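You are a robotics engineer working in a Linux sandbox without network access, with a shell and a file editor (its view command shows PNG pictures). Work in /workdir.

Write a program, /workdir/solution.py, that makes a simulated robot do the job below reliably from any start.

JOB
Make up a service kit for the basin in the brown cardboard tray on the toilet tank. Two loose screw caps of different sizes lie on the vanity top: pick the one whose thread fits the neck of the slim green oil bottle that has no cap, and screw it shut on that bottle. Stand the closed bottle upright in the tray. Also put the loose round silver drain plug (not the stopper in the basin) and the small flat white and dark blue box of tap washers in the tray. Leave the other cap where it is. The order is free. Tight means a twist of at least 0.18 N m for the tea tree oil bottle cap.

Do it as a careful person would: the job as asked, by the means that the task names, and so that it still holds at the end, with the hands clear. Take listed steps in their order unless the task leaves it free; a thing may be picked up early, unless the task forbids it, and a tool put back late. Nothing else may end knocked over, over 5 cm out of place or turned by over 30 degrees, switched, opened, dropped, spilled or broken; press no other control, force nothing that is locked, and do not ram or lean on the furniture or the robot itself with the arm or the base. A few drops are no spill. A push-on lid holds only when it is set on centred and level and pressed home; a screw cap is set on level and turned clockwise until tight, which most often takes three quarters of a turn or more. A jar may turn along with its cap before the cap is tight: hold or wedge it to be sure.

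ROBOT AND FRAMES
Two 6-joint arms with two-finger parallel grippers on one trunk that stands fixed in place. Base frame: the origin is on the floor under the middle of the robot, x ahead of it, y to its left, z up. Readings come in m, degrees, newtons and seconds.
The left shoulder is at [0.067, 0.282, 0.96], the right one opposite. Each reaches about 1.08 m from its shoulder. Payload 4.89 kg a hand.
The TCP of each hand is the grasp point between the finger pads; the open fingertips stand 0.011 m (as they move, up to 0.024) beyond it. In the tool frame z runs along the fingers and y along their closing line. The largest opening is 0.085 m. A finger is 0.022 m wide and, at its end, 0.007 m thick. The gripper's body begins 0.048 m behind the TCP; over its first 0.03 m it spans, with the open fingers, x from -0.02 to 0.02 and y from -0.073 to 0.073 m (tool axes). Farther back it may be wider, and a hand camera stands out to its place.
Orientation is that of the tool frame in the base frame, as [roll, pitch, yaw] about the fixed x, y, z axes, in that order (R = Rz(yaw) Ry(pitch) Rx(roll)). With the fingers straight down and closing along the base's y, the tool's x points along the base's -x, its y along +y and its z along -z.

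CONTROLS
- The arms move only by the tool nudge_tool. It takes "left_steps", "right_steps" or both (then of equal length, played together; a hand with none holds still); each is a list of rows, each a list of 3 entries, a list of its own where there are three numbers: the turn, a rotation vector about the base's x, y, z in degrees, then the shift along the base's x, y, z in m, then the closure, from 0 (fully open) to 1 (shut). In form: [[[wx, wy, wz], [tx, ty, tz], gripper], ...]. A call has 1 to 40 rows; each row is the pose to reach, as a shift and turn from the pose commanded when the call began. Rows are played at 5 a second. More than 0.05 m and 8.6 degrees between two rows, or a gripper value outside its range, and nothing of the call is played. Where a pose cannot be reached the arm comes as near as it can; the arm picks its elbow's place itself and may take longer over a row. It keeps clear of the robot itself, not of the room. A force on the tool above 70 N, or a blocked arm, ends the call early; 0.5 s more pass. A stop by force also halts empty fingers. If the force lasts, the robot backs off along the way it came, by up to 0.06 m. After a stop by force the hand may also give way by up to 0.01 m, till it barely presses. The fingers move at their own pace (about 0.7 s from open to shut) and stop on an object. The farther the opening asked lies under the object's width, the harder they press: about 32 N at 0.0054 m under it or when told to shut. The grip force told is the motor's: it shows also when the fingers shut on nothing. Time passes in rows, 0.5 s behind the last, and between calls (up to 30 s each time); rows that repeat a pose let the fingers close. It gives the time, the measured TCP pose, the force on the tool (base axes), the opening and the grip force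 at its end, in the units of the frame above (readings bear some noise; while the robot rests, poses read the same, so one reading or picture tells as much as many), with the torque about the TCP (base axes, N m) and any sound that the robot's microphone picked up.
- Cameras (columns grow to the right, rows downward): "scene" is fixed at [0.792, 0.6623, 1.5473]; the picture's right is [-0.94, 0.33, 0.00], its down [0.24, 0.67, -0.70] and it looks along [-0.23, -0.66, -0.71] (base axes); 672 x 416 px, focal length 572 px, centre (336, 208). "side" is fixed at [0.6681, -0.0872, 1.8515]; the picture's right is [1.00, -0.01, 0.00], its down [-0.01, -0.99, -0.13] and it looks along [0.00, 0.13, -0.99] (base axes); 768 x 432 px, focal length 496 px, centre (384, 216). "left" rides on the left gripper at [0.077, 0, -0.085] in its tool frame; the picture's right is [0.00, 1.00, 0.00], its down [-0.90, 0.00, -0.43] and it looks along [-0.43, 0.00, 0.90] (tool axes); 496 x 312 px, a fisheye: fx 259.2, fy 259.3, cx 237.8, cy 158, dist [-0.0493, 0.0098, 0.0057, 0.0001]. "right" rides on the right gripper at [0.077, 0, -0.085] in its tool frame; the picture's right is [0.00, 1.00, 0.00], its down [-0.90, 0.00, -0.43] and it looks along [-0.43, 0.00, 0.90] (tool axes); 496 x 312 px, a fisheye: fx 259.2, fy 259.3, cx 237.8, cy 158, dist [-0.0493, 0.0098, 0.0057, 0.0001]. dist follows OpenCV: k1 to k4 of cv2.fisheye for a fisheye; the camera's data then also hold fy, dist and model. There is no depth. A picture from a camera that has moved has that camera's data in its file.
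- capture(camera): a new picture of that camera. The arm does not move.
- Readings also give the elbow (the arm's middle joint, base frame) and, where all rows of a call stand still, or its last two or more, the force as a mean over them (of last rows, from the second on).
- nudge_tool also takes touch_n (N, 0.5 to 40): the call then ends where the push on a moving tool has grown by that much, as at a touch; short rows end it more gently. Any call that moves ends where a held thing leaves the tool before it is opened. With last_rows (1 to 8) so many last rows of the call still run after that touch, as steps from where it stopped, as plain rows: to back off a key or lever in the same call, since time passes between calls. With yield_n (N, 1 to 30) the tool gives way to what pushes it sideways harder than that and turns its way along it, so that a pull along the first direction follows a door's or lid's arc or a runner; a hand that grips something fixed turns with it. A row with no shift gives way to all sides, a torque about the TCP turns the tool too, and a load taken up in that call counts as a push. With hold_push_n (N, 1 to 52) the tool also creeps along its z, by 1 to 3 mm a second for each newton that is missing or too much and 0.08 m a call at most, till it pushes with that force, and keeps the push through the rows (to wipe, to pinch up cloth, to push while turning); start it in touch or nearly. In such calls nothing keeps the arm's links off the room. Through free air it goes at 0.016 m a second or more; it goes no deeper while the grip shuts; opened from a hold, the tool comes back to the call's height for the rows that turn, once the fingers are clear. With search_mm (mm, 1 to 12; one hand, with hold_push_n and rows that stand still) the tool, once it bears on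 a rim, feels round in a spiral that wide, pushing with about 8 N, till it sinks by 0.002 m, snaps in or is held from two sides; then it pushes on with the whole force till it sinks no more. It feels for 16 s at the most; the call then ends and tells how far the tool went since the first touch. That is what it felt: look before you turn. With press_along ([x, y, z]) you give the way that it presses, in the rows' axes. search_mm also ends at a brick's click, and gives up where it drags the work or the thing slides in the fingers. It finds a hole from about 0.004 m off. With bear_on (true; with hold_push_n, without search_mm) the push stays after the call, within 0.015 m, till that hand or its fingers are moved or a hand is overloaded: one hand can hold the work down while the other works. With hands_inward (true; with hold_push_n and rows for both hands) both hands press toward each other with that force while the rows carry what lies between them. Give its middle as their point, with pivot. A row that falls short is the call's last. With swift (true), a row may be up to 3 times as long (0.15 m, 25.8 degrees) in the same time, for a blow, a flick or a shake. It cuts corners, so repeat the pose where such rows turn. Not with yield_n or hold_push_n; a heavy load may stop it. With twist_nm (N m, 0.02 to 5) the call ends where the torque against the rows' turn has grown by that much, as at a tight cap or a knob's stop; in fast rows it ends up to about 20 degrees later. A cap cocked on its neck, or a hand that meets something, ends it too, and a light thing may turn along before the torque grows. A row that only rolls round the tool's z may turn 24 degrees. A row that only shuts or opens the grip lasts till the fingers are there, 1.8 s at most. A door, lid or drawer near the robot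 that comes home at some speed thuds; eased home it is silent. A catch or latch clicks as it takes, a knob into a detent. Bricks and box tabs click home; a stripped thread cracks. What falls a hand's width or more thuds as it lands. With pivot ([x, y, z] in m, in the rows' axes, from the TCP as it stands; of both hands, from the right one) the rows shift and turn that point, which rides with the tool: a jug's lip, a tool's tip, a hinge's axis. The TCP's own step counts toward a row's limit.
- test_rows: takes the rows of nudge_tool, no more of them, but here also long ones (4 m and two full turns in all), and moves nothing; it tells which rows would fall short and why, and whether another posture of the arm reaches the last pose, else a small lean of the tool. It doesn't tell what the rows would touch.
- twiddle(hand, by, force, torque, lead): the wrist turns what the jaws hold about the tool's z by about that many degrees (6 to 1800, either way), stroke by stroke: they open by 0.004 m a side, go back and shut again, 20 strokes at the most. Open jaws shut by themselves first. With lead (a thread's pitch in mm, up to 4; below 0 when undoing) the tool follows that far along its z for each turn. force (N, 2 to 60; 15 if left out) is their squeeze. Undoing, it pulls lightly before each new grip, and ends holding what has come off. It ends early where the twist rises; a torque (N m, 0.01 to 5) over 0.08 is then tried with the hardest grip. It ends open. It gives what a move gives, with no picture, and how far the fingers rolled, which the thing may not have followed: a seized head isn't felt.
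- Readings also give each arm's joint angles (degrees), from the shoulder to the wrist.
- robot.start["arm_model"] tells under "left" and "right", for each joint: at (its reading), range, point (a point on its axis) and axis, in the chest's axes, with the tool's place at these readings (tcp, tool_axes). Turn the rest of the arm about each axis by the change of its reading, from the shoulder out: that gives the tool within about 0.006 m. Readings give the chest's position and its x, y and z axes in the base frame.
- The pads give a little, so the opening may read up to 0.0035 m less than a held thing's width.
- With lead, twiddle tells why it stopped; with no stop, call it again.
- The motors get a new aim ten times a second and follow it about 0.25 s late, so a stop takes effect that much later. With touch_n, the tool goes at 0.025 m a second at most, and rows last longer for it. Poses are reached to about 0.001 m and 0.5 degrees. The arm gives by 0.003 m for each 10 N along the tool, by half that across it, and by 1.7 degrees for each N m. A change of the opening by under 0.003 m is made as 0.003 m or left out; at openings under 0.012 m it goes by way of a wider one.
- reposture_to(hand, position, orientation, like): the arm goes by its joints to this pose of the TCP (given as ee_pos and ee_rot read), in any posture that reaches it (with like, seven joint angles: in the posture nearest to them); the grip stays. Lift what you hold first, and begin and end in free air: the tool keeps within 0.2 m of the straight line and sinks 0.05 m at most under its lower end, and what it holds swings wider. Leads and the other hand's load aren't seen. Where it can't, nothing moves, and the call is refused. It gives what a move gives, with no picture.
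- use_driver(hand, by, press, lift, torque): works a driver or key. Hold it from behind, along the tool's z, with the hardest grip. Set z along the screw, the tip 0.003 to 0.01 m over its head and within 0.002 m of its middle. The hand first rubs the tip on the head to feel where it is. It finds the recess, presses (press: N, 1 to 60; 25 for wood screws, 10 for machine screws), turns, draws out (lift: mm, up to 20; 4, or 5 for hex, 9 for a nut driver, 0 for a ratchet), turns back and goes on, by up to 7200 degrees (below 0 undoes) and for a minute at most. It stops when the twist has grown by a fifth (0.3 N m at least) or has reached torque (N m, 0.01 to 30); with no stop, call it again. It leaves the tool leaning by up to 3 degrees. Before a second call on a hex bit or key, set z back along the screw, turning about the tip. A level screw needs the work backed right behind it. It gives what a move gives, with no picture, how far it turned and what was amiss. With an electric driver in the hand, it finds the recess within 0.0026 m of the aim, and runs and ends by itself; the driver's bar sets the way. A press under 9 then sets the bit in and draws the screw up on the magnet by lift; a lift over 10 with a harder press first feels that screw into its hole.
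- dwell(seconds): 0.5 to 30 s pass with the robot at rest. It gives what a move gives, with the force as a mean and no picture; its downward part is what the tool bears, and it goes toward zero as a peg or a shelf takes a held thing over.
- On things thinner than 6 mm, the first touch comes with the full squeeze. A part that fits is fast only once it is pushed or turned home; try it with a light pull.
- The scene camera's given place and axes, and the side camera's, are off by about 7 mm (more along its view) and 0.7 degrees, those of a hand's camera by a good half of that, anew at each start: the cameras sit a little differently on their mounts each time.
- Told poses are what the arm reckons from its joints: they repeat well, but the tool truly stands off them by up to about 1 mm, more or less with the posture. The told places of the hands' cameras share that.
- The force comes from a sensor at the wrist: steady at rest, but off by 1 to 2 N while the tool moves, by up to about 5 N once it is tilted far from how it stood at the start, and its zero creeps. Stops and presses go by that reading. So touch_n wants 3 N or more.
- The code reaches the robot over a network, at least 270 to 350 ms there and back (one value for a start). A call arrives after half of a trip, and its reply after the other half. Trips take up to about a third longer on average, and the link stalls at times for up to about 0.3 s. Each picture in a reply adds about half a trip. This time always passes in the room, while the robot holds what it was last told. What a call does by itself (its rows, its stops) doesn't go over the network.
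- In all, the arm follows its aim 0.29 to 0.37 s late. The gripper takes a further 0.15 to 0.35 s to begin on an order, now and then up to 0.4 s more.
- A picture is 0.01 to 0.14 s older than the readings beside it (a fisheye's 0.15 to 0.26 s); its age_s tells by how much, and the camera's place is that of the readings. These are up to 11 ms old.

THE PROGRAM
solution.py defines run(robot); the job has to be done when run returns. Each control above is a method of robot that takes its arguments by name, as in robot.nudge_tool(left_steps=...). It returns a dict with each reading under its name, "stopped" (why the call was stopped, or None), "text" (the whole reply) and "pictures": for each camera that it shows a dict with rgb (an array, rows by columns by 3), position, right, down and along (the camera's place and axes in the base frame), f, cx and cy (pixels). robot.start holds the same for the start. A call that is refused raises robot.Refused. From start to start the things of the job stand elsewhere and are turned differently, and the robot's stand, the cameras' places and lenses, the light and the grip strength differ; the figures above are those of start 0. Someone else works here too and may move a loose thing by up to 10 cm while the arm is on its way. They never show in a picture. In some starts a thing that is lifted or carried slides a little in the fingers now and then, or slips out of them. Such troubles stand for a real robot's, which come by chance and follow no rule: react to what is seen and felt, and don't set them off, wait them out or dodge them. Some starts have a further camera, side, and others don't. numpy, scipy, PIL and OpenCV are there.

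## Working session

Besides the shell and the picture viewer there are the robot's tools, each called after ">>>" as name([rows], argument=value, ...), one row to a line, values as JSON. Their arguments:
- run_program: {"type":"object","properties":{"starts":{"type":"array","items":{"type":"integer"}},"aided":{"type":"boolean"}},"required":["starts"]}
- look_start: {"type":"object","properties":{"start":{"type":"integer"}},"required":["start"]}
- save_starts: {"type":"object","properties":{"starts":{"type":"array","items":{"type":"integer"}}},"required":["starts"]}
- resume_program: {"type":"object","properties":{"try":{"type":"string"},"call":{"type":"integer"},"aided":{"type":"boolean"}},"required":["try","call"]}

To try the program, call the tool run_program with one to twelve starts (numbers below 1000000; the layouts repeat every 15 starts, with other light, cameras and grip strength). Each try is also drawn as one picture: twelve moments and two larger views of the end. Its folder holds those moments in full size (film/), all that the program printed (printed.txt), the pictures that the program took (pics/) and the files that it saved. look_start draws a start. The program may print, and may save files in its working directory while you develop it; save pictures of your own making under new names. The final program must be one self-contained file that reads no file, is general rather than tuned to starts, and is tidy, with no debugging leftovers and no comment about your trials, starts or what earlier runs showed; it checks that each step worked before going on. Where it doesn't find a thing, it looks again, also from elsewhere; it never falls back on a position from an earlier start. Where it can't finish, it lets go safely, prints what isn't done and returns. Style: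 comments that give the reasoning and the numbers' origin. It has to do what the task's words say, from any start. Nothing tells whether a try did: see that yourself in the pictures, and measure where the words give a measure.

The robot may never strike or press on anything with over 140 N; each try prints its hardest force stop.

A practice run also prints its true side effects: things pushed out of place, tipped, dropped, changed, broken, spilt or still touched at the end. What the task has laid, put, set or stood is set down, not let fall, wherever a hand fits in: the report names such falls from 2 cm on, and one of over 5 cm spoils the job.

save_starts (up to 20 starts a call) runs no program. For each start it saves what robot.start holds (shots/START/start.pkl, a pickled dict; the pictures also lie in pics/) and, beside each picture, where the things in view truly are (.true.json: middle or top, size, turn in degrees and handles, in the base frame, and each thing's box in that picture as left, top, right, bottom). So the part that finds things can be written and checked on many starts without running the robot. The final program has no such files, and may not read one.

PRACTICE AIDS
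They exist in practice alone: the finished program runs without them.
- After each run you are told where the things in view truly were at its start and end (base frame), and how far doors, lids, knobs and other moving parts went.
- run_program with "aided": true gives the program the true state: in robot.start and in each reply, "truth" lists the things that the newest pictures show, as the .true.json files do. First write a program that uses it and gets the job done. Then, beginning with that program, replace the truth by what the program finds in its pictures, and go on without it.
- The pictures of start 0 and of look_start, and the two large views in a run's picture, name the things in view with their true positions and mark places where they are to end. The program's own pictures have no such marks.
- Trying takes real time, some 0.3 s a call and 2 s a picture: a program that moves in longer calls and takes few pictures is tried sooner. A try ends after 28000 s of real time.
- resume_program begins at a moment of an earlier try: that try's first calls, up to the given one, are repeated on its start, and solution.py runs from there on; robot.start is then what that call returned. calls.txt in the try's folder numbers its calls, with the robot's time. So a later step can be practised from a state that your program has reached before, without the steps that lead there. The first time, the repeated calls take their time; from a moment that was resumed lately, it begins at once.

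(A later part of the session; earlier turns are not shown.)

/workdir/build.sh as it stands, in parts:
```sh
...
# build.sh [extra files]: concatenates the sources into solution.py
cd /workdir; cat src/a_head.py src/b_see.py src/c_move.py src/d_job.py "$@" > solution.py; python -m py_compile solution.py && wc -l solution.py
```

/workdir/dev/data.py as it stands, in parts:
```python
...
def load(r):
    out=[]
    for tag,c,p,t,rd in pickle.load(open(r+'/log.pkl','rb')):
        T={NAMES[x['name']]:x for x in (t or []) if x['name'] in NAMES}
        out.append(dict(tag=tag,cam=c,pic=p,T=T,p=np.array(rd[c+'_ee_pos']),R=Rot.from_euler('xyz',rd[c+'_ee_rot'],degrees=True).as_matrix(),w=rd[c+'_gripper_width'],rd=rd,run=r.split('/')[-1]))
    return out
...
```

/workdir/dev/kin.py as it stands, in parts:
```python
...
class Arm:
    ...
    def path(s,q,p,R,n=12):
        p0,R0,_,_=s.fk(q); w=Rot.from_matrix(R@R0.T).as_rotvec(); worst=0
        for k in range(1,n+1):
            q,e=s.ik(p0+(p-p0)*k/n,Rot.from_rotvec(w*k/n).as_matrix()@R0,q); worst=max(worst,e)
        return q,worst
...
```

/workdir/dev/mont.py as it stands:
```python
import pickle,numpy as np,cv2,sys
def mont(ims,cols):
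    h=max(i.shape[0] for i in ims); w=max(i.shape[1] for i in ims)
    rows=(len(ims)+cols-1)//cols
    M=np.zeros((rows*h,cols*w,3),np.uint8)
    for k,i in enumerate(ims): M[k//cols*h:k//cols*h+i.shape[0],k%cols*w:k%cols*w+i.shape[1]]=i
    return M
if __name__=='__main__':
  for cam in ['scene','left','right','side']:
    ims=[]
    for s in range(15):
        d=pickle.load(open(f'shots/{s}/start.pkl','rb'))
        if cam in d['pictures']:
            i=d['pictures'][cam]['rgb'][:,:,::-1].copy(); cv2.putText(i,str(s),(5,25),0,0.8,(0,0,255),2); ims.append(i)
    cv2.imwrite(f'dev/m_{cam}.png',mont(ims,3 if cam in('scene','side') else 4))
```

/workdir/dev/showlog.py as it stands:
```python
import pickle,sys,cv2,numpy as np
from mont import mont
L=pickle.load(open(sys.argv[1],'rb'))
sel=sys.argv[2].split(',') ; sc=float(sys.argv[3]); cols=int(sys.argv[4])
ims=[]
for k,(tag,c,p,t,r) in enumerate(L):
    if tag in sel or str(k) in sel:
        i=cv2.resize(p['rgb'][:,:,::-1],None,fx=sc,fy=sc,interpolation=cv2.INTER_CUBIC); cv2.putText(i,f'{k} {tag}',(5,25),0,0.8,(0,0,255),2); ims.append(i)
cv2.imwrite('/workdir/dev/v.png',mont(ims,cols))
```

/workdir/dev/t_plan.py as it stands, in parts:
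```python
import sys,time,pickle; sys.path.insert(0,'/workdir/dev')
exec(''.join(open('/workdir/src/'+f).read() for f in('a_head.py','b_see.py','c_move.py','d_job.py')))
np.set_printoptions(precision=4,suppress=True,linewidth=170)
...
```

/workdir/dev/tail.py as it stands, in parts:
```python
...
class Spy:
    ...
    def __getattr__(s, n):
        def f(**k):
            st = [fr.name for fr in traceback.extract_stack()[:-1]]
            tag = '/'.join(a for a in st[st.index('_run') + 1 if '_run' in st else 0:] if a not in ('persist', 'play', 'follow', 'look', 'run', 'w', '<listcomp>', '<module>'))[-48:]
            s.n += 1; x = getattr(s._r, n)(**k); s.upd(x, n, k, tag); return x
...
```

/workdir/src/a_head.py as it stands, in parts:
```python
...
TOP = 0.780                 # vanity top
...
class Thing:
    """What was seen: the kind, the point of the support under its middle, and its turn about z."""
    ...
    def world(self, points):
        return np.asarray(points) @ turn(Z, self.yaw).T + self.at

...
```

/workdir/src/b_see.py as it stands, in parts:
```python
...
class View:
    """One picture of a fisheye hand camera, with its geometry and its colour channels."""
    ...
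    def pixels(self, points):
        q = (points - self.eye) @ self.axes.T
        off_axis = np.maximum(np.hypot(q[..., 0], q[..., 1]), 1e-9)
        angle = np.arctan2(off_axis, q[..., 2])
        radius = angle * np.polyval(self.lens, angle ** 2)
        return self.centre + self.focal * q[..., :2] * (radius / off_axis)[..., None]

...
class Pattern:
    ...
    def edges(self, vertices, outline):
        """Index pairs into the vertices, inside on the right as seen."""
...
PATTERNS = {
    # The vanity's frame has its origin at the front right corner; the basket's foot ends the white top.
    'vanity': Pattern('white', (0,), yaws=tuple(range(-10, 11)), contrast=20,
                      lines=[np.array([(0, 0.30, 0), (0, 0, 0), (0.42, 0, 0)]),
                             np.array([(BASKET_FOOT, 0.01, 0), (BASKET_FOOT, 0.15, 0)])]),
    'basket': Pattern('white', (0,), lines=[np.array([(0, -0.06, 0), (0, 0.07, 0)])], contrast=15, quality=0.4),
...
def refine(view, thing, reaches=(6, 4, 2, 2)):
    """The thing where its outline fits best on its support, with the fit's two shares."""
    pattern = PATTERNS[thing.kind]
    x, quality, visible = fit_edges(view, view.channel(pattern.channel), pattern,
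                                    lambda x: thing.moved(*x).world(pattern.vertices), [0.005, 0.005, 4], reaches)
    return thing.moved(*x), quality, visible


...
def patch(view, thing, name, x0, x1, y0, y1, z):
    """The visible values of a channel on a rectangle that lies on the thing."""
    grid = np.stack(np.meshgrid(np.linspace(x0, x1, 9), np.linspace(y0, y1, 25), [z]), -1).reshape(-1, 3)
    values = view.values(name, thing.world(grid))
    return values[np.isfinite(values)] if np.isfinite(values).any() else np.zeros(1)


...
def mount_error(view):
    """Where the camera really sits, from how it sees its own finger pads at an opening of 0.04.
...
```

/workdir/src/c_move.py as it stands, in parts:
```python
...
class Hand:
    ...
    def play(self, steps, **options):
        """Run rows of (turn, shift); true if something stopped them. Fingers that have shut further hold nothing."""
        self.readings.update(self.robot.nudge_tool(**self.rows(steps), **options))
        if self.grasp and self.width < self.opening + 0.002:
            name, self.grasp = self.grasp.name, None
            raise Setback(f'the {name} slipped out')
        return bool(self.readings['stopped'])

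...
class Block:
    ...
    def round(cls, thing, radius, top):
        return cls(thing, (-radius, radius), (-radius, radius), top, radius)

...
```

>>> run_program(starts=[0], aided=true)

```text
start 0: the program ran to its end; ended at 509 s after 257 calls; force stops 0; side effects: none; picture: runs/013_start0/film.png
truly, at the start (base frame, m): tea tree oil bottle middle [0.508, 0.18, 0.794], turned -90.0 degrees; plug middle [0.647, 0.173, 0.793], turned 110.0 degrees; bulb tray top [0.875, -0.2, 0.723], turned -90.0 degrees; tap washer box middle [0.765, 0.18, 0.792], turned -90.0 degrees; mouthwash bottle cap middle [0.46, 0.24, 0.79], turned -90.0 degrees; tea tree oil bottle cap middle [0.48, 0.15, 0.79], turned -90.0 degrees; nail remover bottle cap middle [0.856, 0.181, 0.906], turned -90.0 degrees; serum bottle cap middle [0.887, 0.178, 0.947], turned -90.0 degrees; face wash tube middle [0.863, 0.242, 0.869], turned -98.0 degrees; body mist can cap middle [0.926, 0.255, 1.011], turned -110.0 degrees; body mist can button middle [0.926, 0.255, 1.011], slid to -0.0 (shut 0.0, open 0.003); body mist can cap middle [0.928, 0.212, 1.006], turned -110.0 degrees; body mist can button middle [0.928, 0.212, 1.009], slid to -0.0 (shut 0.0, open 0.003); nail remover bottle middle [0.856, 0.181, 0.847], turned -90.0 degrees; soap dispenser pump middle [0.919, 0.358, 0.925], slid to -0.0 (shut 0.0, open 0.014); argan oil bottle cap middle [0.866, 0.092, 0.941], turned -90.0 degrees
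truly, at the end (base frame, m): tea tree oil bottle middle [0.856, -0.206, 0.796], turned -105.0 degrees; plug middle [0.88, -0.286, 0.737], turned 72.0 degrees; bulb tray top [0.875, -0.2, 0.723], turned -90.0 degrees; tap washer box middle [0.876, -0.12, 0.736], turned -89.0 degrees; mouthwash bottle cap middle [0.46, 0.24, 0.79], turned -90.0 degrees; tea tree oil bottle cap middle [0.856, -0.206, 0.864], turned 2.0 degrees; right tip-out tray middle [0.457, 0.339, 0.649], turned to -0.0 degrees (shut 0.0, open 42.0); basin cold tap middle [0.882, 0.472, 0.847], turned to 0.0 degrees (shut 0.0, open 80.0); basin stopper middle [0.675, 0.54, 0.66], slid to 0.0 (shut 0.0, open 0.01)
truly, parts that move: body mist can button slides from 0 (shut) to 3 (open) mm: -0 at the start, -0 to -0 on the way, -0 at the end; soap dispenser pump slides from 0 (shut) to 14 (open) mm: -0 at the start, -0 to -0 on the way, -0 at the end; right tip-out tray turns from 0 (shut) to 42 (open) degrees: -0 at the start, -0 to -0 on the way, -0 at the end; basin cold tap turns from 0 (shut) to 80 (open) degrees: 0 at the start, 0 to 0 on the way, 0 at the end; basin stopper slides from 0 (shut) to 10 (open) mm: 0 at the start, 0 to 0 on the way, 0 at the end; flush lever turns from 0 (shut) to 35 (open) degrees: -0 at the start, -0 to -0 on the way, -0 at the end; face wash tube flip lid turns from 0 (shut) to 150 (open) degrees: -0 at the start, -0 to -0 on the way, -0 at the end
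[93] Setback: the cap has slid in the fingers.
[100] While letting go: the cap is not where it was put.
[141] Setback: the cap has slid in the fingers.
[148] While letting go: the cap is not where it was put.
[176] Setback: the cap has slid in the fingers.
[183] While letting go: the cap is not where it was put.
[257] The plug is in the tray.
[257] The closed bottle is in the tray.
[257] The box is in the tray.
```

```bash
cd /workdir; cut -c1-200 runs/013_start0/out.txt | sed -e 's/nudge_tool//' | awk 'NR<=175' | sed -E 's/ F\[[^]]*\] Tz[^ ]*//' 
```

```text
[1] 1.4 r _run_module_as_main/_run_code/get_bearings/move n3  p[0.5197, -0.2, 1.0501] r[179.8, 0.1, 180.0] w0.0851 j10.3 
[2] 3.6 l le_as_main/_run_code/get_bearings/calibrate/move n6  p[0.4704, 0.1505, 1.0496] r[-180.0, 0.0, -159.9] w0.0403 j37.6 
[3] 3.6 pic#0 left _module_as_main/_run_code/get_bearings/calibrate
[4] 6.3 l s_main/_run_code/get_bearings/calibrate/set_jaws n1  p[0.4702, 0.1503, 1.0499] r[-179.9, -0.1, -160.0] w0.0851 j37.5 
[5] 9.4 l _run_module_as_main/_run_code/get_bearings/move n11  p[0.4993, 0.47, 1.0499] r[-179.9, 0.3, 179.9] w0.0851 j-24.4 
[6] 12.8 r le_as_main/_run_code/get_bearings/calibrate/move n12  p[0.4698, 0.1501, 1.0505] r[-179.7, 0.2, -159.8] w0.0403 j23.2 
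[7] 12.8 pic#1 right _module_as_main/_run_code/get_bearings/calibrate
[8] 15.4 r le_as_main/_run_code/get_bearings/calibrate/move n4  p[0.4696, 0.2497, 1.0498] r[179.9, -0.2, -159.9] w0.0403 j28.6 
[9] 15.4 pic#2 right _module_as_main/_run_code/get_bearings/calibrate
[10] 18.2 r s_main/_run_code/get_bearings/calibrate/set_jaws n1  p[0.4699, 0.2495, 1.0498] r[179.8, -0.1, -160.2] w0.0848 j28.8 
[11] 20.0 r _run_module_as_main/_run_code/get_bearings/move n4  p[0.4704, 0.1502, 1.0495] r[179.9, -0.3, 180.0] w0.0848 j43.1 
[12] 20.0 pic#3 right _run_module_as_main/_run_code/get_bearings
[12] 20.0    spot vanity: vanity [0.4036, 0.0976, 0.78] 1 q[0.93, 1.0]
[13] 25.5 r run_module_as_main/_run_code/get_bearings/travel n19  p[0.7481, -0.1972, 0.9806] r[180.0, 0.0, -179.8] w0.0848 j7.1 
[14] 25.5 pic#4 right _run_module_as_main/_run_code/get_bearings
[14] 25.5    spot tray: tray [0.8769, -0.1981, 0.723] 1 q[0.8, 0.8] err[1.9, 1.9]
[15] 31.1 r _run_module_as_main/_run_code/deliver/find n19  p[0.5229, 0.1597, 1.0199] r[-179.9, 0.3, -170.1] w0.0848 j31.2 
[16] 31.1 pic#5 right _run_module_as_main/_run_code/deliver/find
[16] 31.1    spot lying bottle: lying bottle [0.5062, 0.1791, 0.78] -179 q[0.81, 1.0] err[-1.8, -0.9]
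[16] 31.1    spot box: box [0.7642, 0.1819, 0.78] 1 q[0.97, 1.0] err[-0.8, 1.9]
[16] 31.1    spot plug: plug [0.6447, 0.1739, 0.78] -0 q[0.74, 1.0] err[-2.3, 0.9]
[16] 31.1    spot wide cap: wide cap [0.4574, 0.2388, 0.78] 0 q[0.75, 1.0] err[-2.6, -1.2]
[16] 31.1    spot cap: cap [0.4797, 0.1493, 0.78] -0 q[1.0, 1.0] err[-0.3, -0.7]
[17] 34.5 r ule_as_main/_run_code/deliver/pick/take/set_jaws n1  p[0.5228, 0.1596, 1.0198] r[180.0, 0.3, -170.1] w0.0403 j31.1 
[19] 37.6 r ule_as_main/_run_code/deliver/pick/take/approach n8  p[0.6449, 0.1737, 0.8624] r[-179.8, -0.1, -141.7] w0.0403 j-2.0 
[20] 37.6 pic#6 right _run_module_as_main/_run_code/deliver/pick/take
[20] 37.6    spot plug: plug [0.6466, 0.1724, 0.78] -1 q[0.84, 0.98] err[-0.4, -0.6]
[20] 37.6    refine basket d[3.3, 0.2] yaw2.7 q[0.46, 0.18]
[21] 39.7 r _module_as_main/_run_code/deliver/pick/take/move n1  p[0.6468, 0.1726, 0.8531] r[-179.8, -0.1, -141.8] w0.0403 j-2.1 
[22] 42.2 r _module_as_main/_run_code/deliver/pick/take/feel n8 ['touch_n'] p[0.6462, 0.1722, 0.816] r[-179.8, -0.1, -141.8] w0.0403 j-2.1 
[23] 42.2 pic#7 right _run_module_as_main/_run_code/deliver/pick/take
[23] 42.2    refine plug d[-0.3, 0.2] yaw-1.5 q[0.66, 0.69] err[-0.7, -0.4]
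[24] 44.6 r ule_as_main/_run_code/deliver/pick/take/set_jaws n1  p[0.6462, 0.1721, 0.8161] r[179.8, -0.3, -141.8] w0.0198 j-2.2 
[25] 46.6 r _module_as_main/_run_code/deliver/pick/lift/move n5  p[0.6462, 0.1722, 0.8613] r[179.8, -0.3, -141.8] w0.0198 j-2.2 
[27] 52.2 r un_module_as_main/_run_code/deliver/put/approach n21  p[0.8776, -0.2863, 0.8053] r[-179.9, 0.6, -179.9] w0.0198 j-0.1 
[28] 52.2 pic#8 right _run_module_as_main/_run_code/deliver/put
[28] 52.2    spot tray: tray [0.8741, -0.199, 0.723] 1 q[0.93, 0.82] err[-0.9, 1.0]
[29] 56.0 r _run_module_as_main/_run_code/deliver/put/feel n20 ['touch_n'] p[0.8783, -0.2862, 0.7616] r[-179.9, 0.6, -179.9] w0.0198 j-0.1 stopped in row 11 (right hand): the
[30] 57.6 r e_as_main/_run_code/deliver/put/release/set_jaws n1  p[0.8784, -0.2862, 0.7615] r[179.9, 0.2, -179.9] w0.0403 j-0.1 
[31] 59.3 r odule_as_main/_run_code/deliver/put/release/move n4  p[0.8781, -0.2863, 0.8073] r[-180.0, 0.2, -179.9] w0.0406 j-0.1 
[32] 59.3 pic#9 right _run_module_as_main/_run_code/deliver/put
[32] 59.3    spot plug: plug [0.8798, -0.2864, 0.723] 1 q[0.84, 0.99] err[-0.2, -0.4]
[33] 66.2 r _run_module_as_main/_run_code/deliver/find n24  p[0.6442, 0.0069, 1.0192] r[-179.8, 0.0, -172.9] w0.0851 j18.4 
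[34] 68.8 r _run_module_as_main/_run_code/deliver/find n8  p[0.5226, 0.1596, 1.0198] r[179.9, 0.1, -169.8] w0.0851 j30.8 
[35] 68.8 pic#10 right _run_module_as_main/_run_code/deliver/find
[35] 68.8    spot lying bottle: lying bottle [0.507, 0.1793, 0.78] -179 q[0.82, 1.0] err[-1.0, -0.7]
[35] 68.8    spot box: box [0.7644, 0.1821, 0.78] 1 q[0.98, 1.0] err[-0.6, 2.1]
[35] 68.8    spot wide cap: wide cap [0.4591, 0.2389, 0.78] 0 q[0.77, 1.0] err[-0.9, -1.1]
[35] 68.8    spot cap: cap [0.4798, 0.1492, 0.78] -0 q[1.0, 1.0] err[-0.2, -0.8]
[36] 71.6 r ule_as_main/_run_code/deliver/pick/take/set_jaws n1  p[0.5226, 0.1596, 1.0201] r[179.7, 0.2, -169.8] w0.0771 j30.7 
[38] 76.7 r ule_as_main/_run_code/deliver/pick/take/approach n16  p[0.7533, 0.1818, 0.8515] r[169.2, 0.2, 90.9] w0.0771 j122.8 
[39] 76.7 pic#11 right _run_module_as_main/_run_code/deliver/pick/take
[39] 76.7    spot box: box [0.7644, 0.1799, 0.78] 1 q[0.88, 1.0] err[-0.6, -0.1]
[39] 76.7    refine basket d[4.7, 0.2] yaw2.5 q[0.96, 0.78]
[40] 78.7 r _module_as_main/_run_code/deliver/pick/take/move n1  p[0.7548, 0.1797, 0.8431] r[169.0, -0.3, 90.5] w0.0771 j123.0 
[41] 81.3 r _module_as_main/_run_code/deliver/pick/take/feel n8 ['touch_n'] p[0.7617, 0.1796, 0.8071] r[168.9, -0.3, 90.5] w0.0771 j122.7 
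[42] 81.3 pic#12 right _run_module_as_main/_run_code/deliver/pick/take
[42] 81.3    refine box d[0.6, -0.0] yaw0.7 q[0.85, 1.0] err[-0.0, -0.1]
[43] 84.5 r ule_as_main/_run_code/deliver/pick/take/set_jaws n1  p[0.7613, 0.1796, 0.8079] r[168.7, -0.4, 90.5] w0.0646 j122.7 
[44] 86.6 r _module_as_main/_run_code/deliver/pick/lift/move n5  p[0.7612, 0.1797, 0.8512] r[168.8, -0.3, 90.5] w0.0646 j122.8 
[46] 91.2 r un_module_as_main/_run_code/deliver/put/approach n16  p[0.8736, -0.1201, 0.7956] r[168.9, 0.0, 91.1] w0.0646 j100.6 
[47] 91.2 pic#13 right _run_module_as_main/_run_code/deliver/put
[47] 91.2    spot tray: tray [0.876, -0.2011, 0.723] 1 q[0.76, 0.49] err[1.0, -1.1]
[48] 95.1 r _run_module_as_main/_run_code/deliver/put/feel n20 ['touch_n'] p[0.8736, -0.12, 0.7515] r[168.9, 0.0, 91.1] w0.0646 j100.6 stopped in row 11 (right hand): the force
[49] 96.7 r e_as_main/_run_code/deliver/put/release/set_jaws n1  p[0.8736, -0.12, 0.7515] r[168.9, 0.0, 91.1] w0.0774 j100.6 
[50] 98.5 r odule_as_main/_run_code/deliver/put/release/move n4  p[0.8641, -0.1207, 0.7955] r[168.9, 0.0, 91.1] w0.0774 j100.7 
[51] 98.5 pic#14 right _run_module_as_main/_run_code/deliver/put
[51] 98.5    spot box: box [0.8762, -0.1195, 0.723] 2 q[0.63, 1.0] err[0.2, 0.5]
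[52] 104.9 r n_code/close_bottle/hold_bottle/find/rest/travel n24  p[0.5441, -0.1944, 1.0499] r[-179.9, 0.7, 176.3] w0.0774 j14.2 
[53] 106.1 r n_code/close_bottle/hold_bottle/find/rest/travel n1  p[0.5201, -0.1998, 1.0501] r[-180.0, 0.1, -179.9] w0.0774 j10.2 
[54] 109.7 l _as_main/_run_code/close_bottle/hold_bottle/find n13  p[0.5222, 0.1587, 1.0199] r[179.9, -0.1, -170.0] w0.0851 j24.9 
[55] 109.7 pic#15 left _as_main/_run_code/close_bottle/hold_bottle/find
[55] 109.7    spot lying bottle: lying bottle [0.5089, 0.1793, 0.78] 180 q[0.84, 1.0] err[0.9, -0.7]
[55] 109.7    spot wide cap: wide cap [0.4604, 0.2394, 0.78] 0 q[1.0, 1.0] err[0.4, -0.6]
[55] 109.7    spot cap: cap [0.4807, 0.1496, 0.78] -0 q[1.0, 1.0] err[0.7, -0.4]
[56] 112.6 l _run_code/close_bottle/hold_bottle/take/set_jaws n1  p[0.5222, 0.1588, 1.0199] r[180.0, -0.1, -170.0] w0.0464 j24.8 
[58] 115.3 l _run_code/close_bottle/hold_bottle/take/approach n7  p[0.5104, 0.1801, 0.8524] r[180.0, 10.2, 179.9] w0.0464 j13.7 
[59] 115.3 pic#16 left _as_main/_run_code/close_bottle/hold_bottle/take
[59] 115.3    spot lying bottle: lying bottle [0.5793, 0.2035, 0.78] -172 q[0.61, 0.77] err[2.3, -0.5]
[59] 115.3    refine basket d[0.0, 0.0] yaw2.5 q[0.0, 0.0]
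[61] 118.2 l _run_code/close_bottle/hold_bottle/take/approach n3  p[0.5694, 0.2021, 0.8515] r[-179.9, 9.9, -171.9] w0.0464 j18.4 
[62] 118.2 pic#17 left _as_main/_run_code/close_bottle/hold_bottle/take
[62] 118.2    spot lying bottle: lying bottle [0.5802, 0.2047, 0.78] -172 q[0.7, 1.0] err[3.2, 0.7]
[62] 118.2    refine basket d[1.0, 0.0] yaw1.9 q[1.0, 0.59]
[63] 120.2 l ain/_run_code/close_bottle/hold_bottle/take/move n1  p[0.5718, 0.2034, 0.8429] r[-179.9, 10.0, -172.0] w0.0464 j18.1 
[64] 122.8 l ain/_run_code/close_bottle/hold_bottle/take/feel n8 ['touch_n'] p[0.5782, 0.2044, 0.8083] r[-179.9, 10.0, -172.0] w0.0464 j17.9 
[65] 122.8 pic#18 left _as_main/_run_code/close_bottle/hold_bottle/take
[65] 122.8    refine lying bottle d[0.1, -0.3] yaw-172.0 q[0.48, 1.0] err[3.2, 0.4]
[66] 125.7 l _run_code/close_bottle/hold_bottle/take/set_jaws n1  p[0.5782, 0.2044, 0.8083] r[-179.9, 10.0, -172.0] w0.0275 j17.9 
[67] 127.7 l ain/_run_code/close_bottle/hold_bottle/lift/move n5  p[0.5781, 0.2045, 0.8526] r[-179.9, 10.0, -172.0] w0.0275 j17.9 
[69] 133.4 l /_run_code/close_bottle/hold_bottle/put/approach n21  p[0.5677, 0.2319, 0.9254] r[-178.2, -80.0, -116.8] w0.0275 j11.2 
[70] 133.4 pic#19 left e_as_main/_run_code/close_bottle/hold_bottle/put
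[70] 133.4    held bottle q0.57 mid[1.2, -0.0, 12.0] was[-0.0, -0.0, 14.1] swing0.7 true mid[3.0, -0.3, 13.8] tilt0
[71] 135.4 l main/_run_code/close_bottle/hold_bottle/put/move n1  p[0.5667, 0.2313, 0.9251] r[179.0, -79.5, -114.0] w0.0275 j12.3 
[72] 139.8 l main/_run_code/close_bottle/hold_bottle/put/feel n25 ['touch_n'] p[0.5668, 0.2313, 0.8514] r[179.0, -79.6, -114.0] w0.0275 j12.2 stopped in row 17 (left hand): th
[73] 141.3 l de/close_bottle/hold_bottle/put/release/set_jaws n1  p[0.5668, 0.2313, 0.8514] r[179.0, -79.6, -114.0] w0.0464 j12.2 
[74] 143.1 l n_code/close_bottle/hold_bottle/put/release/move n4  p[0.5853, 0.2712, 0.86] r[179.0, -79.6, -114.0] w0.0464 j11.0 
[75] 143.1 pic#20 left e_as_main/_run_code/close_bottle/hold_bottle/put
[75] 143.1    spot lying bottle: bottle [0.5612, 0.2203, 0.78] -115 q[0.62, 1.0] err[1.2, 1.3]
[77] 145.4 l _run_code/close_bottle/hold_bottle/take/approach n1  p[0.585, 0.27, 0.8608] r[178.9, -79.6, -114.0] w0.0464 j11.0 
[78] 145.4 pic#21 left _as_main/_run_code/close_bottle/hold_bottle/take
[78] 145.4    spot lying bottle: bottle [0.5613, 0.2205, 0.78] 2 q[0.73, 1.0] err[1.3, 1.5]
[78] 145.4    refine basket d[0.0, 0.0] yaw2.5 q[0.0, 0.0]
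[79] 147.3 l ain/_run_code/close_bottle/hold_bottle/take/move n1  p[0.5804, 0.2629, 0.8605] r[-177.8, -80.0, -117.2] w0.0464 j10.2 
[80] 149.9 l ain/_run_code/close_bottle/hold_bottle/take/feel n8 ['touch_n'] p[0.5663, 0.23, 0.8545] r[-177.8, -80.0, -117.1] w0.0464 j11.2 
[81] 149.9 pic#22 left _as_main/_run_code/close_bottle/hold_bottle/take
[81] 149.9    refine bottle d[-0.7, 0.0] yaw-116.5 q[0.36, 1.0] err[0.6, 1.6]
[82] 152.8 l _run_code/close_bottle/hold_bottle/take/set_jaws n1  p[0.566, 0.23, 0.8544] r[-177.9, -80.0, -117.1] w0.0275 j11.2 
[83] 154.6 r s_main/_run_code/close_bottle/pick/take/set_jaws n1  p[0.5201, -0.1996, 1.0501] r[-180.0, 0.0, -179.9] w0.0403 j10.3 
[85] 159.4 r s_main/_run_code/close_bottle/pick/take/approach n17  p[0.4797, 0.1496, 0.8524] r[-179.8, 0.2, -133.8] w0.0403 j-3.5 
[86] 159.4 pic#23 right _module_as_main/_run_code/close_bottle/pick/take
[86] 159.4    spot cap: cap [0.4805, 0.15, 0.78] 1 q[1.0, 1.0] err[0.5, 0.0]
[86] 159.4    refine basket d[-0.6, -0.0] yaw2.2 q[0.88, 0.15]
[87] 161.2 r le_as_main/_run_code/close_bottle/pick/take/move n1  p[0.4805, 0.1498, 0.8446] r[179.8, -0.3, -133.9] w0.0403 j-3.5 
[88] 163.8 r le_as_main/_run_code/close_bottle/pick/take/feel n8 ['touch_n'] p[0.4809, 0.1498, 0.808] r[179.8, -0.4, -133.9] w0.0403 j-3.6 
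[89] 163.8 pic#24 right _module_as_main/_run_code/close_bottle/pick/take
[89] 163.8    refine cap d[-0.2, 0.3] yaw0.4 q[0.96, 1.0] err[0.3, 0.3]
[90] 166.2 r s_main/_run_code/close_bottle/pick/take/set_jaws n1  p[0.4809, 0.1498, 0.8083] r[179.8, -0.4, -133.9] w0.0205 j-3.6 
[91] 168.1 r le_as_main/_run_code/close_bottle/pick/lift/move n5  p[0.4808, 0.1495, 0.8526] r[179.8, -0.4, -133.9] w0.0205 j-3.6 
[92] 173.6 r e_as_main/_run_code/close_bottle/seat_cap/travel n22  p[0.5319, 0.2126, 0.9727] r[-179.7, 0.2, 15.5] w0.0205 j-152.1 
[93] 173.6 pic#25 right n_module_as_main/_run_code/close_bottle/seat_cap
[93] 173.6    held cap q0.64 mid[-0.8, 0.0, 19.2] was[0.0, 0.0, 18.0] swing-0.0 true mid[0.3, -0.3, 17.7] tilt1
[93] 173.6 PRINT Setback: the cap has slid in the fingers.
[95] 177.9 r run_module_as_main/_run_code/let_go/put/approach n8  p[0.5031, 0.159, 0.8531] r[179.7, 0.0, 15.8] w0.0205 j-153.8 
[96] 177.9 pic#26 right _run_module_as_main/_run_code/let_go/put
[97] 181.7 r _run_module_as_main/_run_code/let_go/put/feel n20 ['touch_n'] p[0.5027, 0.1593, 0.8082] r[179.7, 0.0, 15.8] w0.0198 j-153.7 stopped in row 12 (right hand): the forc
[98] 183.4 r le_as_main/_run_code/let_go/put/release/set_jaws n1  p[0.5027, 0.1593, 0.8082] r[179.7, 0.0, 15.8] w0.04 j-153.7 
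[99] 185.2 r module_as_main/_run_code/let_go/put/release/move n4  p[0.5028, 0.1592, 0.853] r[179.7, 0.0, 15.8] w0.04 j-153.7 
[100] 185.2 pic#27 right _run_module_as_main/_run_code/let_go/put
[100] 185.2    spot cap: None
[100] 185.2 PRINT While letting go: the cap is not where it was put.
[101] 191.7 r _run_module_as_main/_run_code/let_go/rest/travel n24  p[0.5152, -0.1036, 1.0501] r[179.8, 0.0, -146.4] w0.04 j-12.9 
[102] 193.6 r _run_module_as_main/_run_code/let_go/rest/travel n5  p[0.52, -0.2004, 1.0505] r[-179.5, 0.1, -179.9] w0.04 j10.4 
[103] 195.2 l module_as_main/_run_code/let_go/release/set_jaws n1  p[0.566, 0.23, 0.8544] r[-178.1, -80.0, -116.9] w0.0464 j11.2 
[104] 197.0 l run_module_as_main/_run_code/let_go/release/move n4  p[0.5845, 0.2704, 0.8627] r[-178.1, -80.0, -116.8] w0.0464 j10.1 
[105] 202.2 l _run_module_as_main/_run_code/let_go/rest/travel n21  p[0.5001, 0.4702, 1.0493] r[-180.0, 0.1, 179.8] w0.0464 j-24.3 
[106] 205.8 l _as_main/_run_code/close_bottle/hold_bottle/find n13  p[0.5228, 0.1585, 1.0202] r[179.8, -0.1, -170.0] w0.0851 j24.9 
[107] 205.8 pic#28 left _as_main/_run_code/close_bottle/hold_bottle/find
[107] 205.8    spot lying bottle: bottle [0.5627, 0.2175, 0.78] 2 q[0.5, 1.0] err[1.7, -1.5]
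[107] 205.8    spot wide cap: wide cap [0.4606, 0.2384, 0.78] -0 q[1.0, 1.0] err[0.6, -1.6]
[107] 205.8    spot cap: cap [0.5045, 0.1584, 0.78] 0 q[1.0, 1.0] err[1.5, -0.6]
[108] 208.7 l _run_code/close_bottle/hold_bottle/take/set_jaws n1  p[0.5228, 0.1589, 1.0204] r[179.9, 0.0, -170.0] w0.0464 j24.8 
[110] 215.4 l _run_code/close_bottle/hold_bottle/take/approach n20  p[0.5864, 0.2678, 0.8611] r[178.8, -80.1, -113.6] w0.0464 j10.6 
[111] 215.4 pic#29 left _as_main/_run_code/close_bottle/hold_bottle/take
[111] 215.4    spot lying bottle: bottle [0.5618, 0.2198, 0.78] -1 q[0.6, 1.0] err[0.8, 0.8]
[111] 215.4    refine basket d[0.0, 0.0] yaw2.5 q[0.0, 0.0]
[112] 217.4 l ain/_run_code/close_bottle/hold_bottle/take/move n1  p[0.5809, 0.2617, 0.8604] r[179.1, -80.1, -113.9] w0.0464 j10.8 
[113] 220.0 l ain/_run_code/close_bottle/hold_bottle/take/feel n8 ['touch_n'] p[0.567, 0.2296, 0.8545] r[179.1, -80.1, -114.0] w0.0464 j11.8 
[114] 220.0 pic#30 left _as_main/_run_code/close_bottle/hold_bottle/take
[114] 220.0    refine bottle d[-0.6, 0.1] yaw1.9 q[0.33, 1.0] err[0.2, 0.8]
[115] 222.2 l _run_code/close_bottle/hold_bottle/take/set_jaws n1  p[0.5669, 0.2297, 0.8546] r[-179.8, -80.1, -115.4] w0.0275 j11.5 
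[116] 224.1 l ain/_run_code/close_bottle/hold_bottle/lift/move n5  p[0.5664, 0.2295, 0.8994] r[-179.5, -80.0, -115.6] w0.0275 j11.5 
[118] 226.2 l /_run_code/close_bottle/hold_bottle/put/approach n3  p[0.5655, 0.2693, 0.9234] r[-179.7, -80.1, -115.4] w0.0275 j10.1 
[119] 226.2 pic#31 left e_as_main/_run_code/close_bottle/hold_bottle/put
[119] 226.2    held bottle q0.39 mid[0.9, 0.0, 8.9] was[0.5, 0.0, 10.9] swing0.7 true mid[-0.2, 0.2, 12.8] tilt0
[120] 228.1 l main/_run_code/close_bottle/hold_bottle/put/move n1  p[0.5652, 0.2684, 0.9233] r[-179.9, -79.5, -115.3] w0.0275 j10.7 
[121] 232.3 l main/_run_code/close_bottle/hold_bottle/put/feel n25 ['touch_n'] p[0.5656, 0.2683, 0.855] r[179.8, -79.1, -114.5] w0.0275 j11.3 stopped in row 17 (left hand): the
[122] 233.9 l de/close_bottle/hold_bottle/put/release/set_jaws n1  p[0.5656, 0.2684, 0.8549] r[179.8, -79.1, -114.5] w0.0464 j11.3 
[123] 235.6 l n_code/close_bottle/hold_bottle/put/release/move n4  p[0.5829, 0.3084, 0.8637] r[179.8, -79.1, -114.5] w0.0464 j10.2 
[124] 235.6 pic#32 left e_as_main/_run_code/close_bottle/hold_bottle/put
[124] 235.6    spot lying bottle: bottle [0.5611, 0.2587, 0.78] -2 q[0.55, 1.0] err[0.1, 0.7]
[126] 237.9 l _run_code/close_bottle/hold_bottle/take/approach n1  p[0.5851, 0.3082, 0.8611] r[-179.8, -80.1, -115.4] w0.0464 j9.1 
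[127] 237.9 pic#33 left _as_main/_run_code/close_bottle/hold_bottle/take
[127] 237.9    spot lying bottle: bottle [0.5615, 0.2591, 0.78] -1 q[0.64, 1.0] err[0.5, 1.1]
[127] 237.9    refine basket d[0.0, 0.0] yaw2.5 q[0.0, 0.0]
[128] 239.9 l ain/_run_code/close_bottle/hold_bottle/take/move n1  p[0.5813, 0.3013, 0.8602] r[-179.6, -80.1, -115.6] w0.0464 j9.2 
[129] 242.5 l ain/_run_code/close_bottle/hold_bottle/take/feel n8 ['touch_n'] p[0.5655, 0.2688, 0.8541] r[-179.6, -80.1, -115.6] w0.0464 j10.0 
[130] 242.5 pic#34 left _as_main/_run_code/close_bottle/hold_bottle/take
[130] 242.5    refine bottle d[-0.9, -0.8] yaw-2.2 q[0.35, 1.0] err[-0.4, 0.3]
[131] 245.4 l _run_code/close_bottle/hold_bottle/take/set_jaws n1  p[0.5655, 0.269, 0.8542] r[-179.7, -80.1, -115.4] w0.0275 j10.0 
[133] 250.3 r s_main/_run_code/close_bottle/pick/take/approach n17  p[0.5027, 0.159, 0.8533] r[-179.9, 0.0, -134.6] w0.04 j-3.3 
[134] 250.3 pic#35 right _module_as_main/_run_code/close_bottle/pick/take
[134] 250.3    spot cap: cap [0.5033, 0.1597, 0.78] 1 q[1.0, 1.0] err[0.3, 0.7]
[134] 250.3    refine basket d[-0.9, -0.0] yaw2.1 q[1.0, 0.15]
[135] 252.0 r le_as_main/_run_code/close_bottle/pick/take/move n1  p[0.5032, 0.1603, 0.8438] r[-179.9, -0.1, -134.6] w0.04 j-3.3 
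```

```bash
cd /workdir; sed -i "s/'run', 'w', '<listcomp>', '<module>'))\[-48:\]/'run', 'w', '<listcomp>', '<module>', '_run_module_as_main', '_run_code', 'move', 'close_bottle', 'get_bearings', 'pick', 'deliver'))[-30:]/" dev/tail.py
cat > dev/o.sh <<'E'
#!/bin/bash
# o.sh run from to [pattern]: compact view of a run's log
awk -v a=$2 -v b=$3 '{n=substr($1,2)+0; if(n>=a&&n<=b) print}' /workdir/runs/$1/out.txt | grep -E "${4:-.}" | sed -E 's/^(\[[0-9]+\]) [0-9.]+ +/\1 /; s/[a-z_]*_code\///; s/[a-z_]*_main\///; s/stopped in row ([0-9]+) \([a-z ]+\): /STOP\1 /; s/the force on the tool changed.*/touch/; s/; the comm.*//; s/, /,/g; s/close_bottle\///' | cut -c1-${W:-170}
E
chmod +x dev/o.sh; dev/o.sh 013_start0 136 300 'seat|screw|twist|held|spot cap|closed|cpu'; cd dev; python showlog.py ../runs/013_start0/log.pkl 1,19,22,25,27,28,37,49 1 4
```

```text
[140] r seat_cap/travel n22  p[0.5332,0.25,0.9724] r[179.7,-0.1,17.5] w0.0205 F[0.1,-0.1,-0.5] Tz-0.01 j-152.0 
[141] pic#37 right seat_cap
[141] held cap q0.69 mid[-0.9,0.0,19.3] was[0.0,0.0,18.0] swing-0.1 true mid[0.7,0.1,18.4] tilt0
[148] spot cap: None
[156] spot cap: cap [0.5232,0.1785,0.78] 0 q[1.0,1.0] err[1.2,-0.5]
[168] spot cap: cap [0.5223,0.1791,0.78] 0 q[1.0,1.0] err[0.3,0.1]
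[174] r seat_cap/travel n24  p[0.5296,0.2292,0.9726] r[-179.6,0.2,-2.7] w0.0205 F[0.2,0.2,-0.2] Tz0.0 j-133.0 
[175] r seat_cap/travel n3  p[0.5322,0.2512,0.9727] r[179.7,-0.1,17.9] w0.0205 F[0.4,-0.2,-0.4] Tz0.0 j-152.3 
[176] pic#45 right seat_cap
[176] held cap q0.67 mid[-0.7,0.0,19.0] was[0.0,0.0,18.0] swing-0.0 true mid[0.7,0.3,17.7] tilt0
[183] spot cap: None
[190] spot cap: cap [0.5245,0.178,0.78] 0 q[1.0,1.0] err[1.5,-1.0]
[202] spot cap: cap [0.5234,0.1787,0.78] -0 q[1.0,1.0] err[0.4,-0.3]
[208] r seat_cap/travel n24  p[0.6755,0.1485,0.9732] r[-179.7,0.3,-20.1] w0.0195 F[0.4,0.1,-0.2] Tz-0.01 j-126.5 
[209] r seat_cap/travel n7  p[0.5323,0.2504,0.9729] r[179.6,-0.1,17.7] w0.0195 F[0.2,-0.3,0.0] Tz-0.01 j-152.1 
[210] pic#53 right seat_cap
[210] held cap q0.68 mid[-1.7,0.0,18.7] was[0.0,0.0,18.0] swing-0.1 true mid[0.5,0.5,16.9] tilt0
[211] r seat_cap/move n3  p[0.5626,0.2586,0.966] r[-179.6,0.0,17.6] w0.0195 F[-0.1,0.2,-0.2] Tz0.0 j-153.3 
[212] r seat_cap/move n1  p[0.5628,0.2599,0.9599] r[179.6,-0.1,17.6] w0.0195 F[0.1,0.0,-0.1] Tz0.0 j-153.1 
[213] r seat_cap/feel n5 ['touch_n'] p[0.5627,0.2591,0.952] r[179.7,-0.1,17.6] w0.0195 F[-0.1,-0.2,1.4] Tz0.0 j-153.1 STOP4 touch
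[214] r seat_cap n2 ['hold_push_n','search_mm'] p[0.5598,0.2575,0.94] r[179.9,-0.2,17.6] w0.0195 F[0.1,0.3,0.3] Tz0.0 j-153.2 STOP2 it sank and bears again,or is held fro
[217] twist 0.010
[218] r screw_cap/roll n39 ['hold_push_n','twist_nm'] p[0.5598,0.2575,0.9373] r[179.8,-0.1,123.0] w0.0195 F[0.3,0.7,0.8] Tz-0.22 j101.4 STOP36 the torque grew by the amou
[221] twist -0.227
[222] r screw_cap/roll n1  p[0.5599,0.2576,0.9373] r[179.8,-0.1,120.8] w0.0195 F[0.3,0.5,-0.1] Tz0.25 j103.6 
[225] twist 0.217
[226] r screw_cap/roll n1  p[0.5598,0.2577,0.9372] r[179.9,-0.1,117.4] w0.0195 F[0.4,0.3,-0.3] Tz0.24 j107.0 
[229] twist 0.213
[230] r screw_cap/roll n1  p[0.5598,0.2577,0.9372] r[179.9,-0.1,114.4] w0.0195 F[0.8,0.3,-0.1] Tz0.29 j110.0 
[233] twist 0.250
[234] r screw_cap/roll n1  p[0.5598,0.2577,0.9372] r[179.9,-0.1,111.3] w0.0195 F[0.3,0.3,-0.1] Tz0.31 j113.2 
[237] twist 0.270
[243] held closed bottle q0.70 mid[0.3,-0.1,84.3] was[-0.1,-0.1,84.7] swing-0.8 true mid[-1.0,-0.0,84.8] tilt0
[248] spot lying closed bottle: closed bottle [0.8561,-0.2063,0.723] -0 q[0.74,1.0] err[0.1,-0.3]
[252] spot lying closed bottle: closed bottle [0.8565,-0.205,0.723] -0 q[0.82,1.0] err[0.5,1.0]
[254] spot lying closed bottle: closed bottle [0.8567,-0.2049,0.723] 0 q[0.82,1.0] err[0.7,1.1]
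[256] spot lying closed bottle: closed bottle [0.8568,-0.2051,0.723] -0 q[0.82,1.0] err[0.8,0.9]
[257] PRINT The closed bottle is in the tray.
[257] cpu 21
```

View /workdir/dev/v.png

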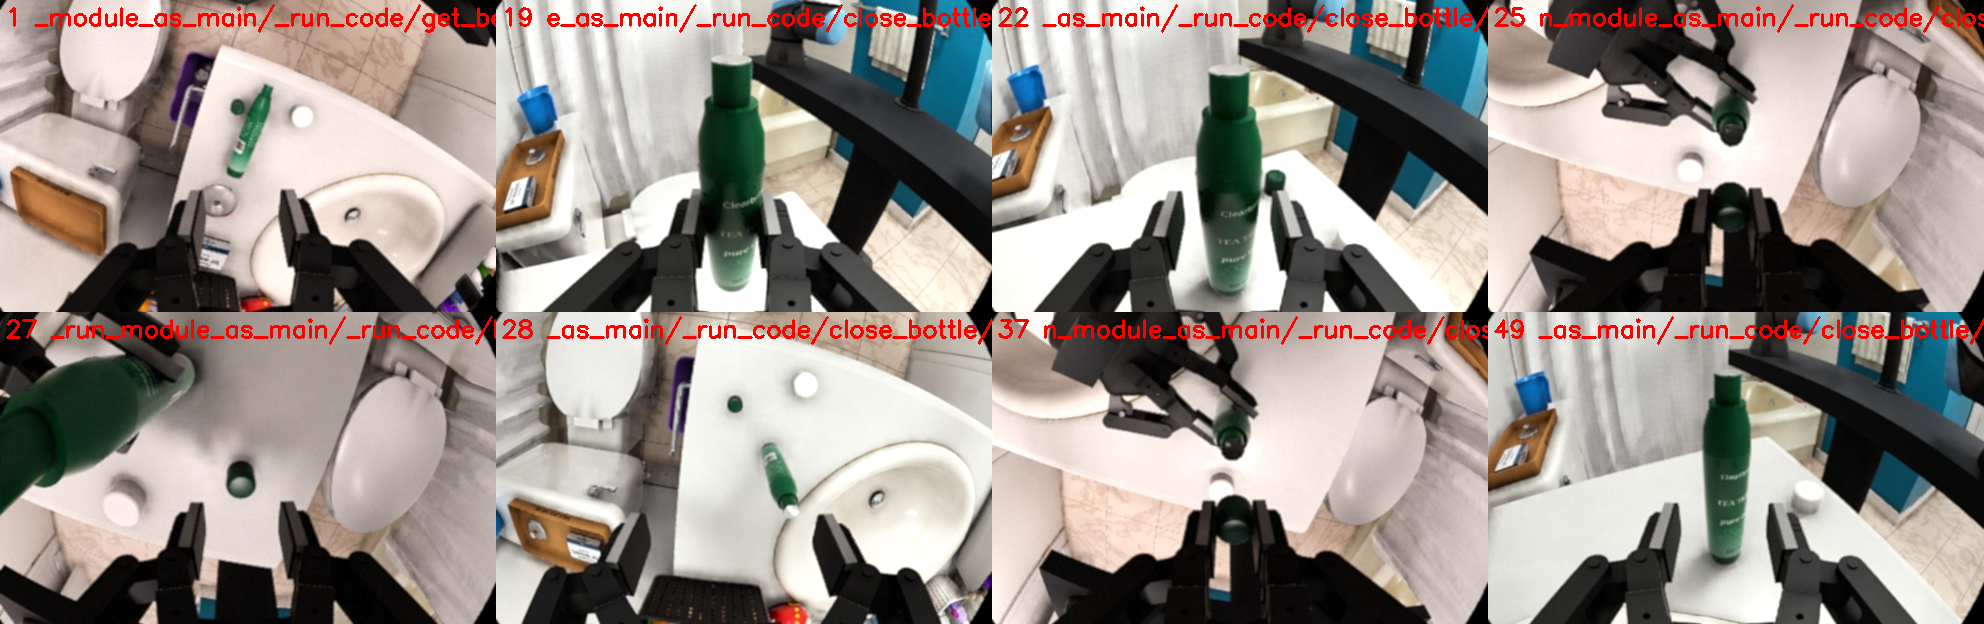

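```bash
cd /workdir; dev/o.sh 013_start0 209 211 refine; cat > dev/ov.py <<'E'
import sys,time; sys.path.insert(0,'/workdir/dev')
from data import *
from mont import mont
exec(''.join(open('/workdir/src/'+f).read() for f in('a_head.py','b_see.py','c_move.py','d_job.py')))
def mounts(L):
    M={}
    for e in L:
        if M.get(e['cam']) is None and abs(e['w']-0.04)<0.002: M[e['cam']]=mount_error(View(e['pic'],e['p'],e['R'],e['w'],np.zeros(3)))
    return M
_c={}
def get(run,n):
    if run not in _c: L=load('/workdir/runs/'+run); _c[run]=(L,mounts(L))
    L,M=_c[run]; e=L[n]; return e,View(e['pic'],e['p'],e['R'],e['w'],M.get(e['cam'],np.zeros(3)))
def image(e,sc): return cv2.resize(np.clip(255*(e['pic']['rgb'][...,::-1]/255.)**0.65,0,255).astype(np.uint8),None,fx=sc,fy=sc,interpolation=cv2.INTER_CUBIC)
def over(im,v,pat,P,col,sc):
    for a,b in pat.edges(P,v.silhouette):
        for p in v.pixels(np.linspace(P[a],P[b],max(2,int(np.linalg.norm(P[a]-P[b])/0.002)))): cv2.circle(im,tuple(np.round((p+.5)*sc-.5).astype(int).tolist()),1,col,-1)
def crop(im,v,P,sc,w,h):
    c=v.pixels(P); c=(c.min(0)+c.max(0))/2; x=int(np.clip(c[0]-w/2,0,496-w)); y=int(np.clip(c[1]-h/2,0,312-h)); return im[y*sc:(y+h)*sc,x*sc:(x+w)*sc]
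E
cat > /tmp/a.py <<'E'
exec(open('/workdir/dev/ov.py').read())
ims=[]
for n in (21,22,30,49):
    e,v=get('013_start0',n); t=Thing('bottle',np.r_[e['T']['bot']['centre'][:2],TOP]); t=refine(v,t)[0]
    im=image(e,4); P=t.world(PATTERNS['bottle'].vertices); over(im,v,PATTERNS['bottle'],P,(0,0,255),4); ims.append(crop(im,v,P,4,100,260))
cv2.imwrite('/workdir/dev/v.png',mont(ims,4))
for n in (23,27,35,39):
    e,v=get('013_start0',n); t=Thing('cap',np.r_[e['T']['cap']['centre'][:2],TOP]); r=refine(v,t)
    print(n,r[1:],[np.percentile(patch(v,r[0],c,-.005,.005,-.005,.005,.012),[10,25,50,75,90]).round() for c in('green','dark')])
E
python /tmp/a.py
```

```text
[210] refine bottle d[-0.6,-0.1] yaw1.0 q[0.05,0.53] err[-0.6,1.6]
23 (np.float64(1.0), np.float64(1.0)) [array([12., 13., 14., 15., 15.]), array([-65., -60., -47., -36., -29.])]
27 (np.float64(1.0), np.float64(1.0)) [array([5., 6., 7., 8., 9.]), array([-144., -128., -105.,  -48.,  -12.])]
35 (np.float64(1.0), np.float64(1.0)) [array([11., 13., 13., 14., 14.]), array([-63., -58., -46., -37., -28.])]
39 (np.float64(1.0), np.float64(1.0)) [array([4., 5., 7., 8., 9.]), array([-168., -152., -119.,  -49.,  -13.])]
```

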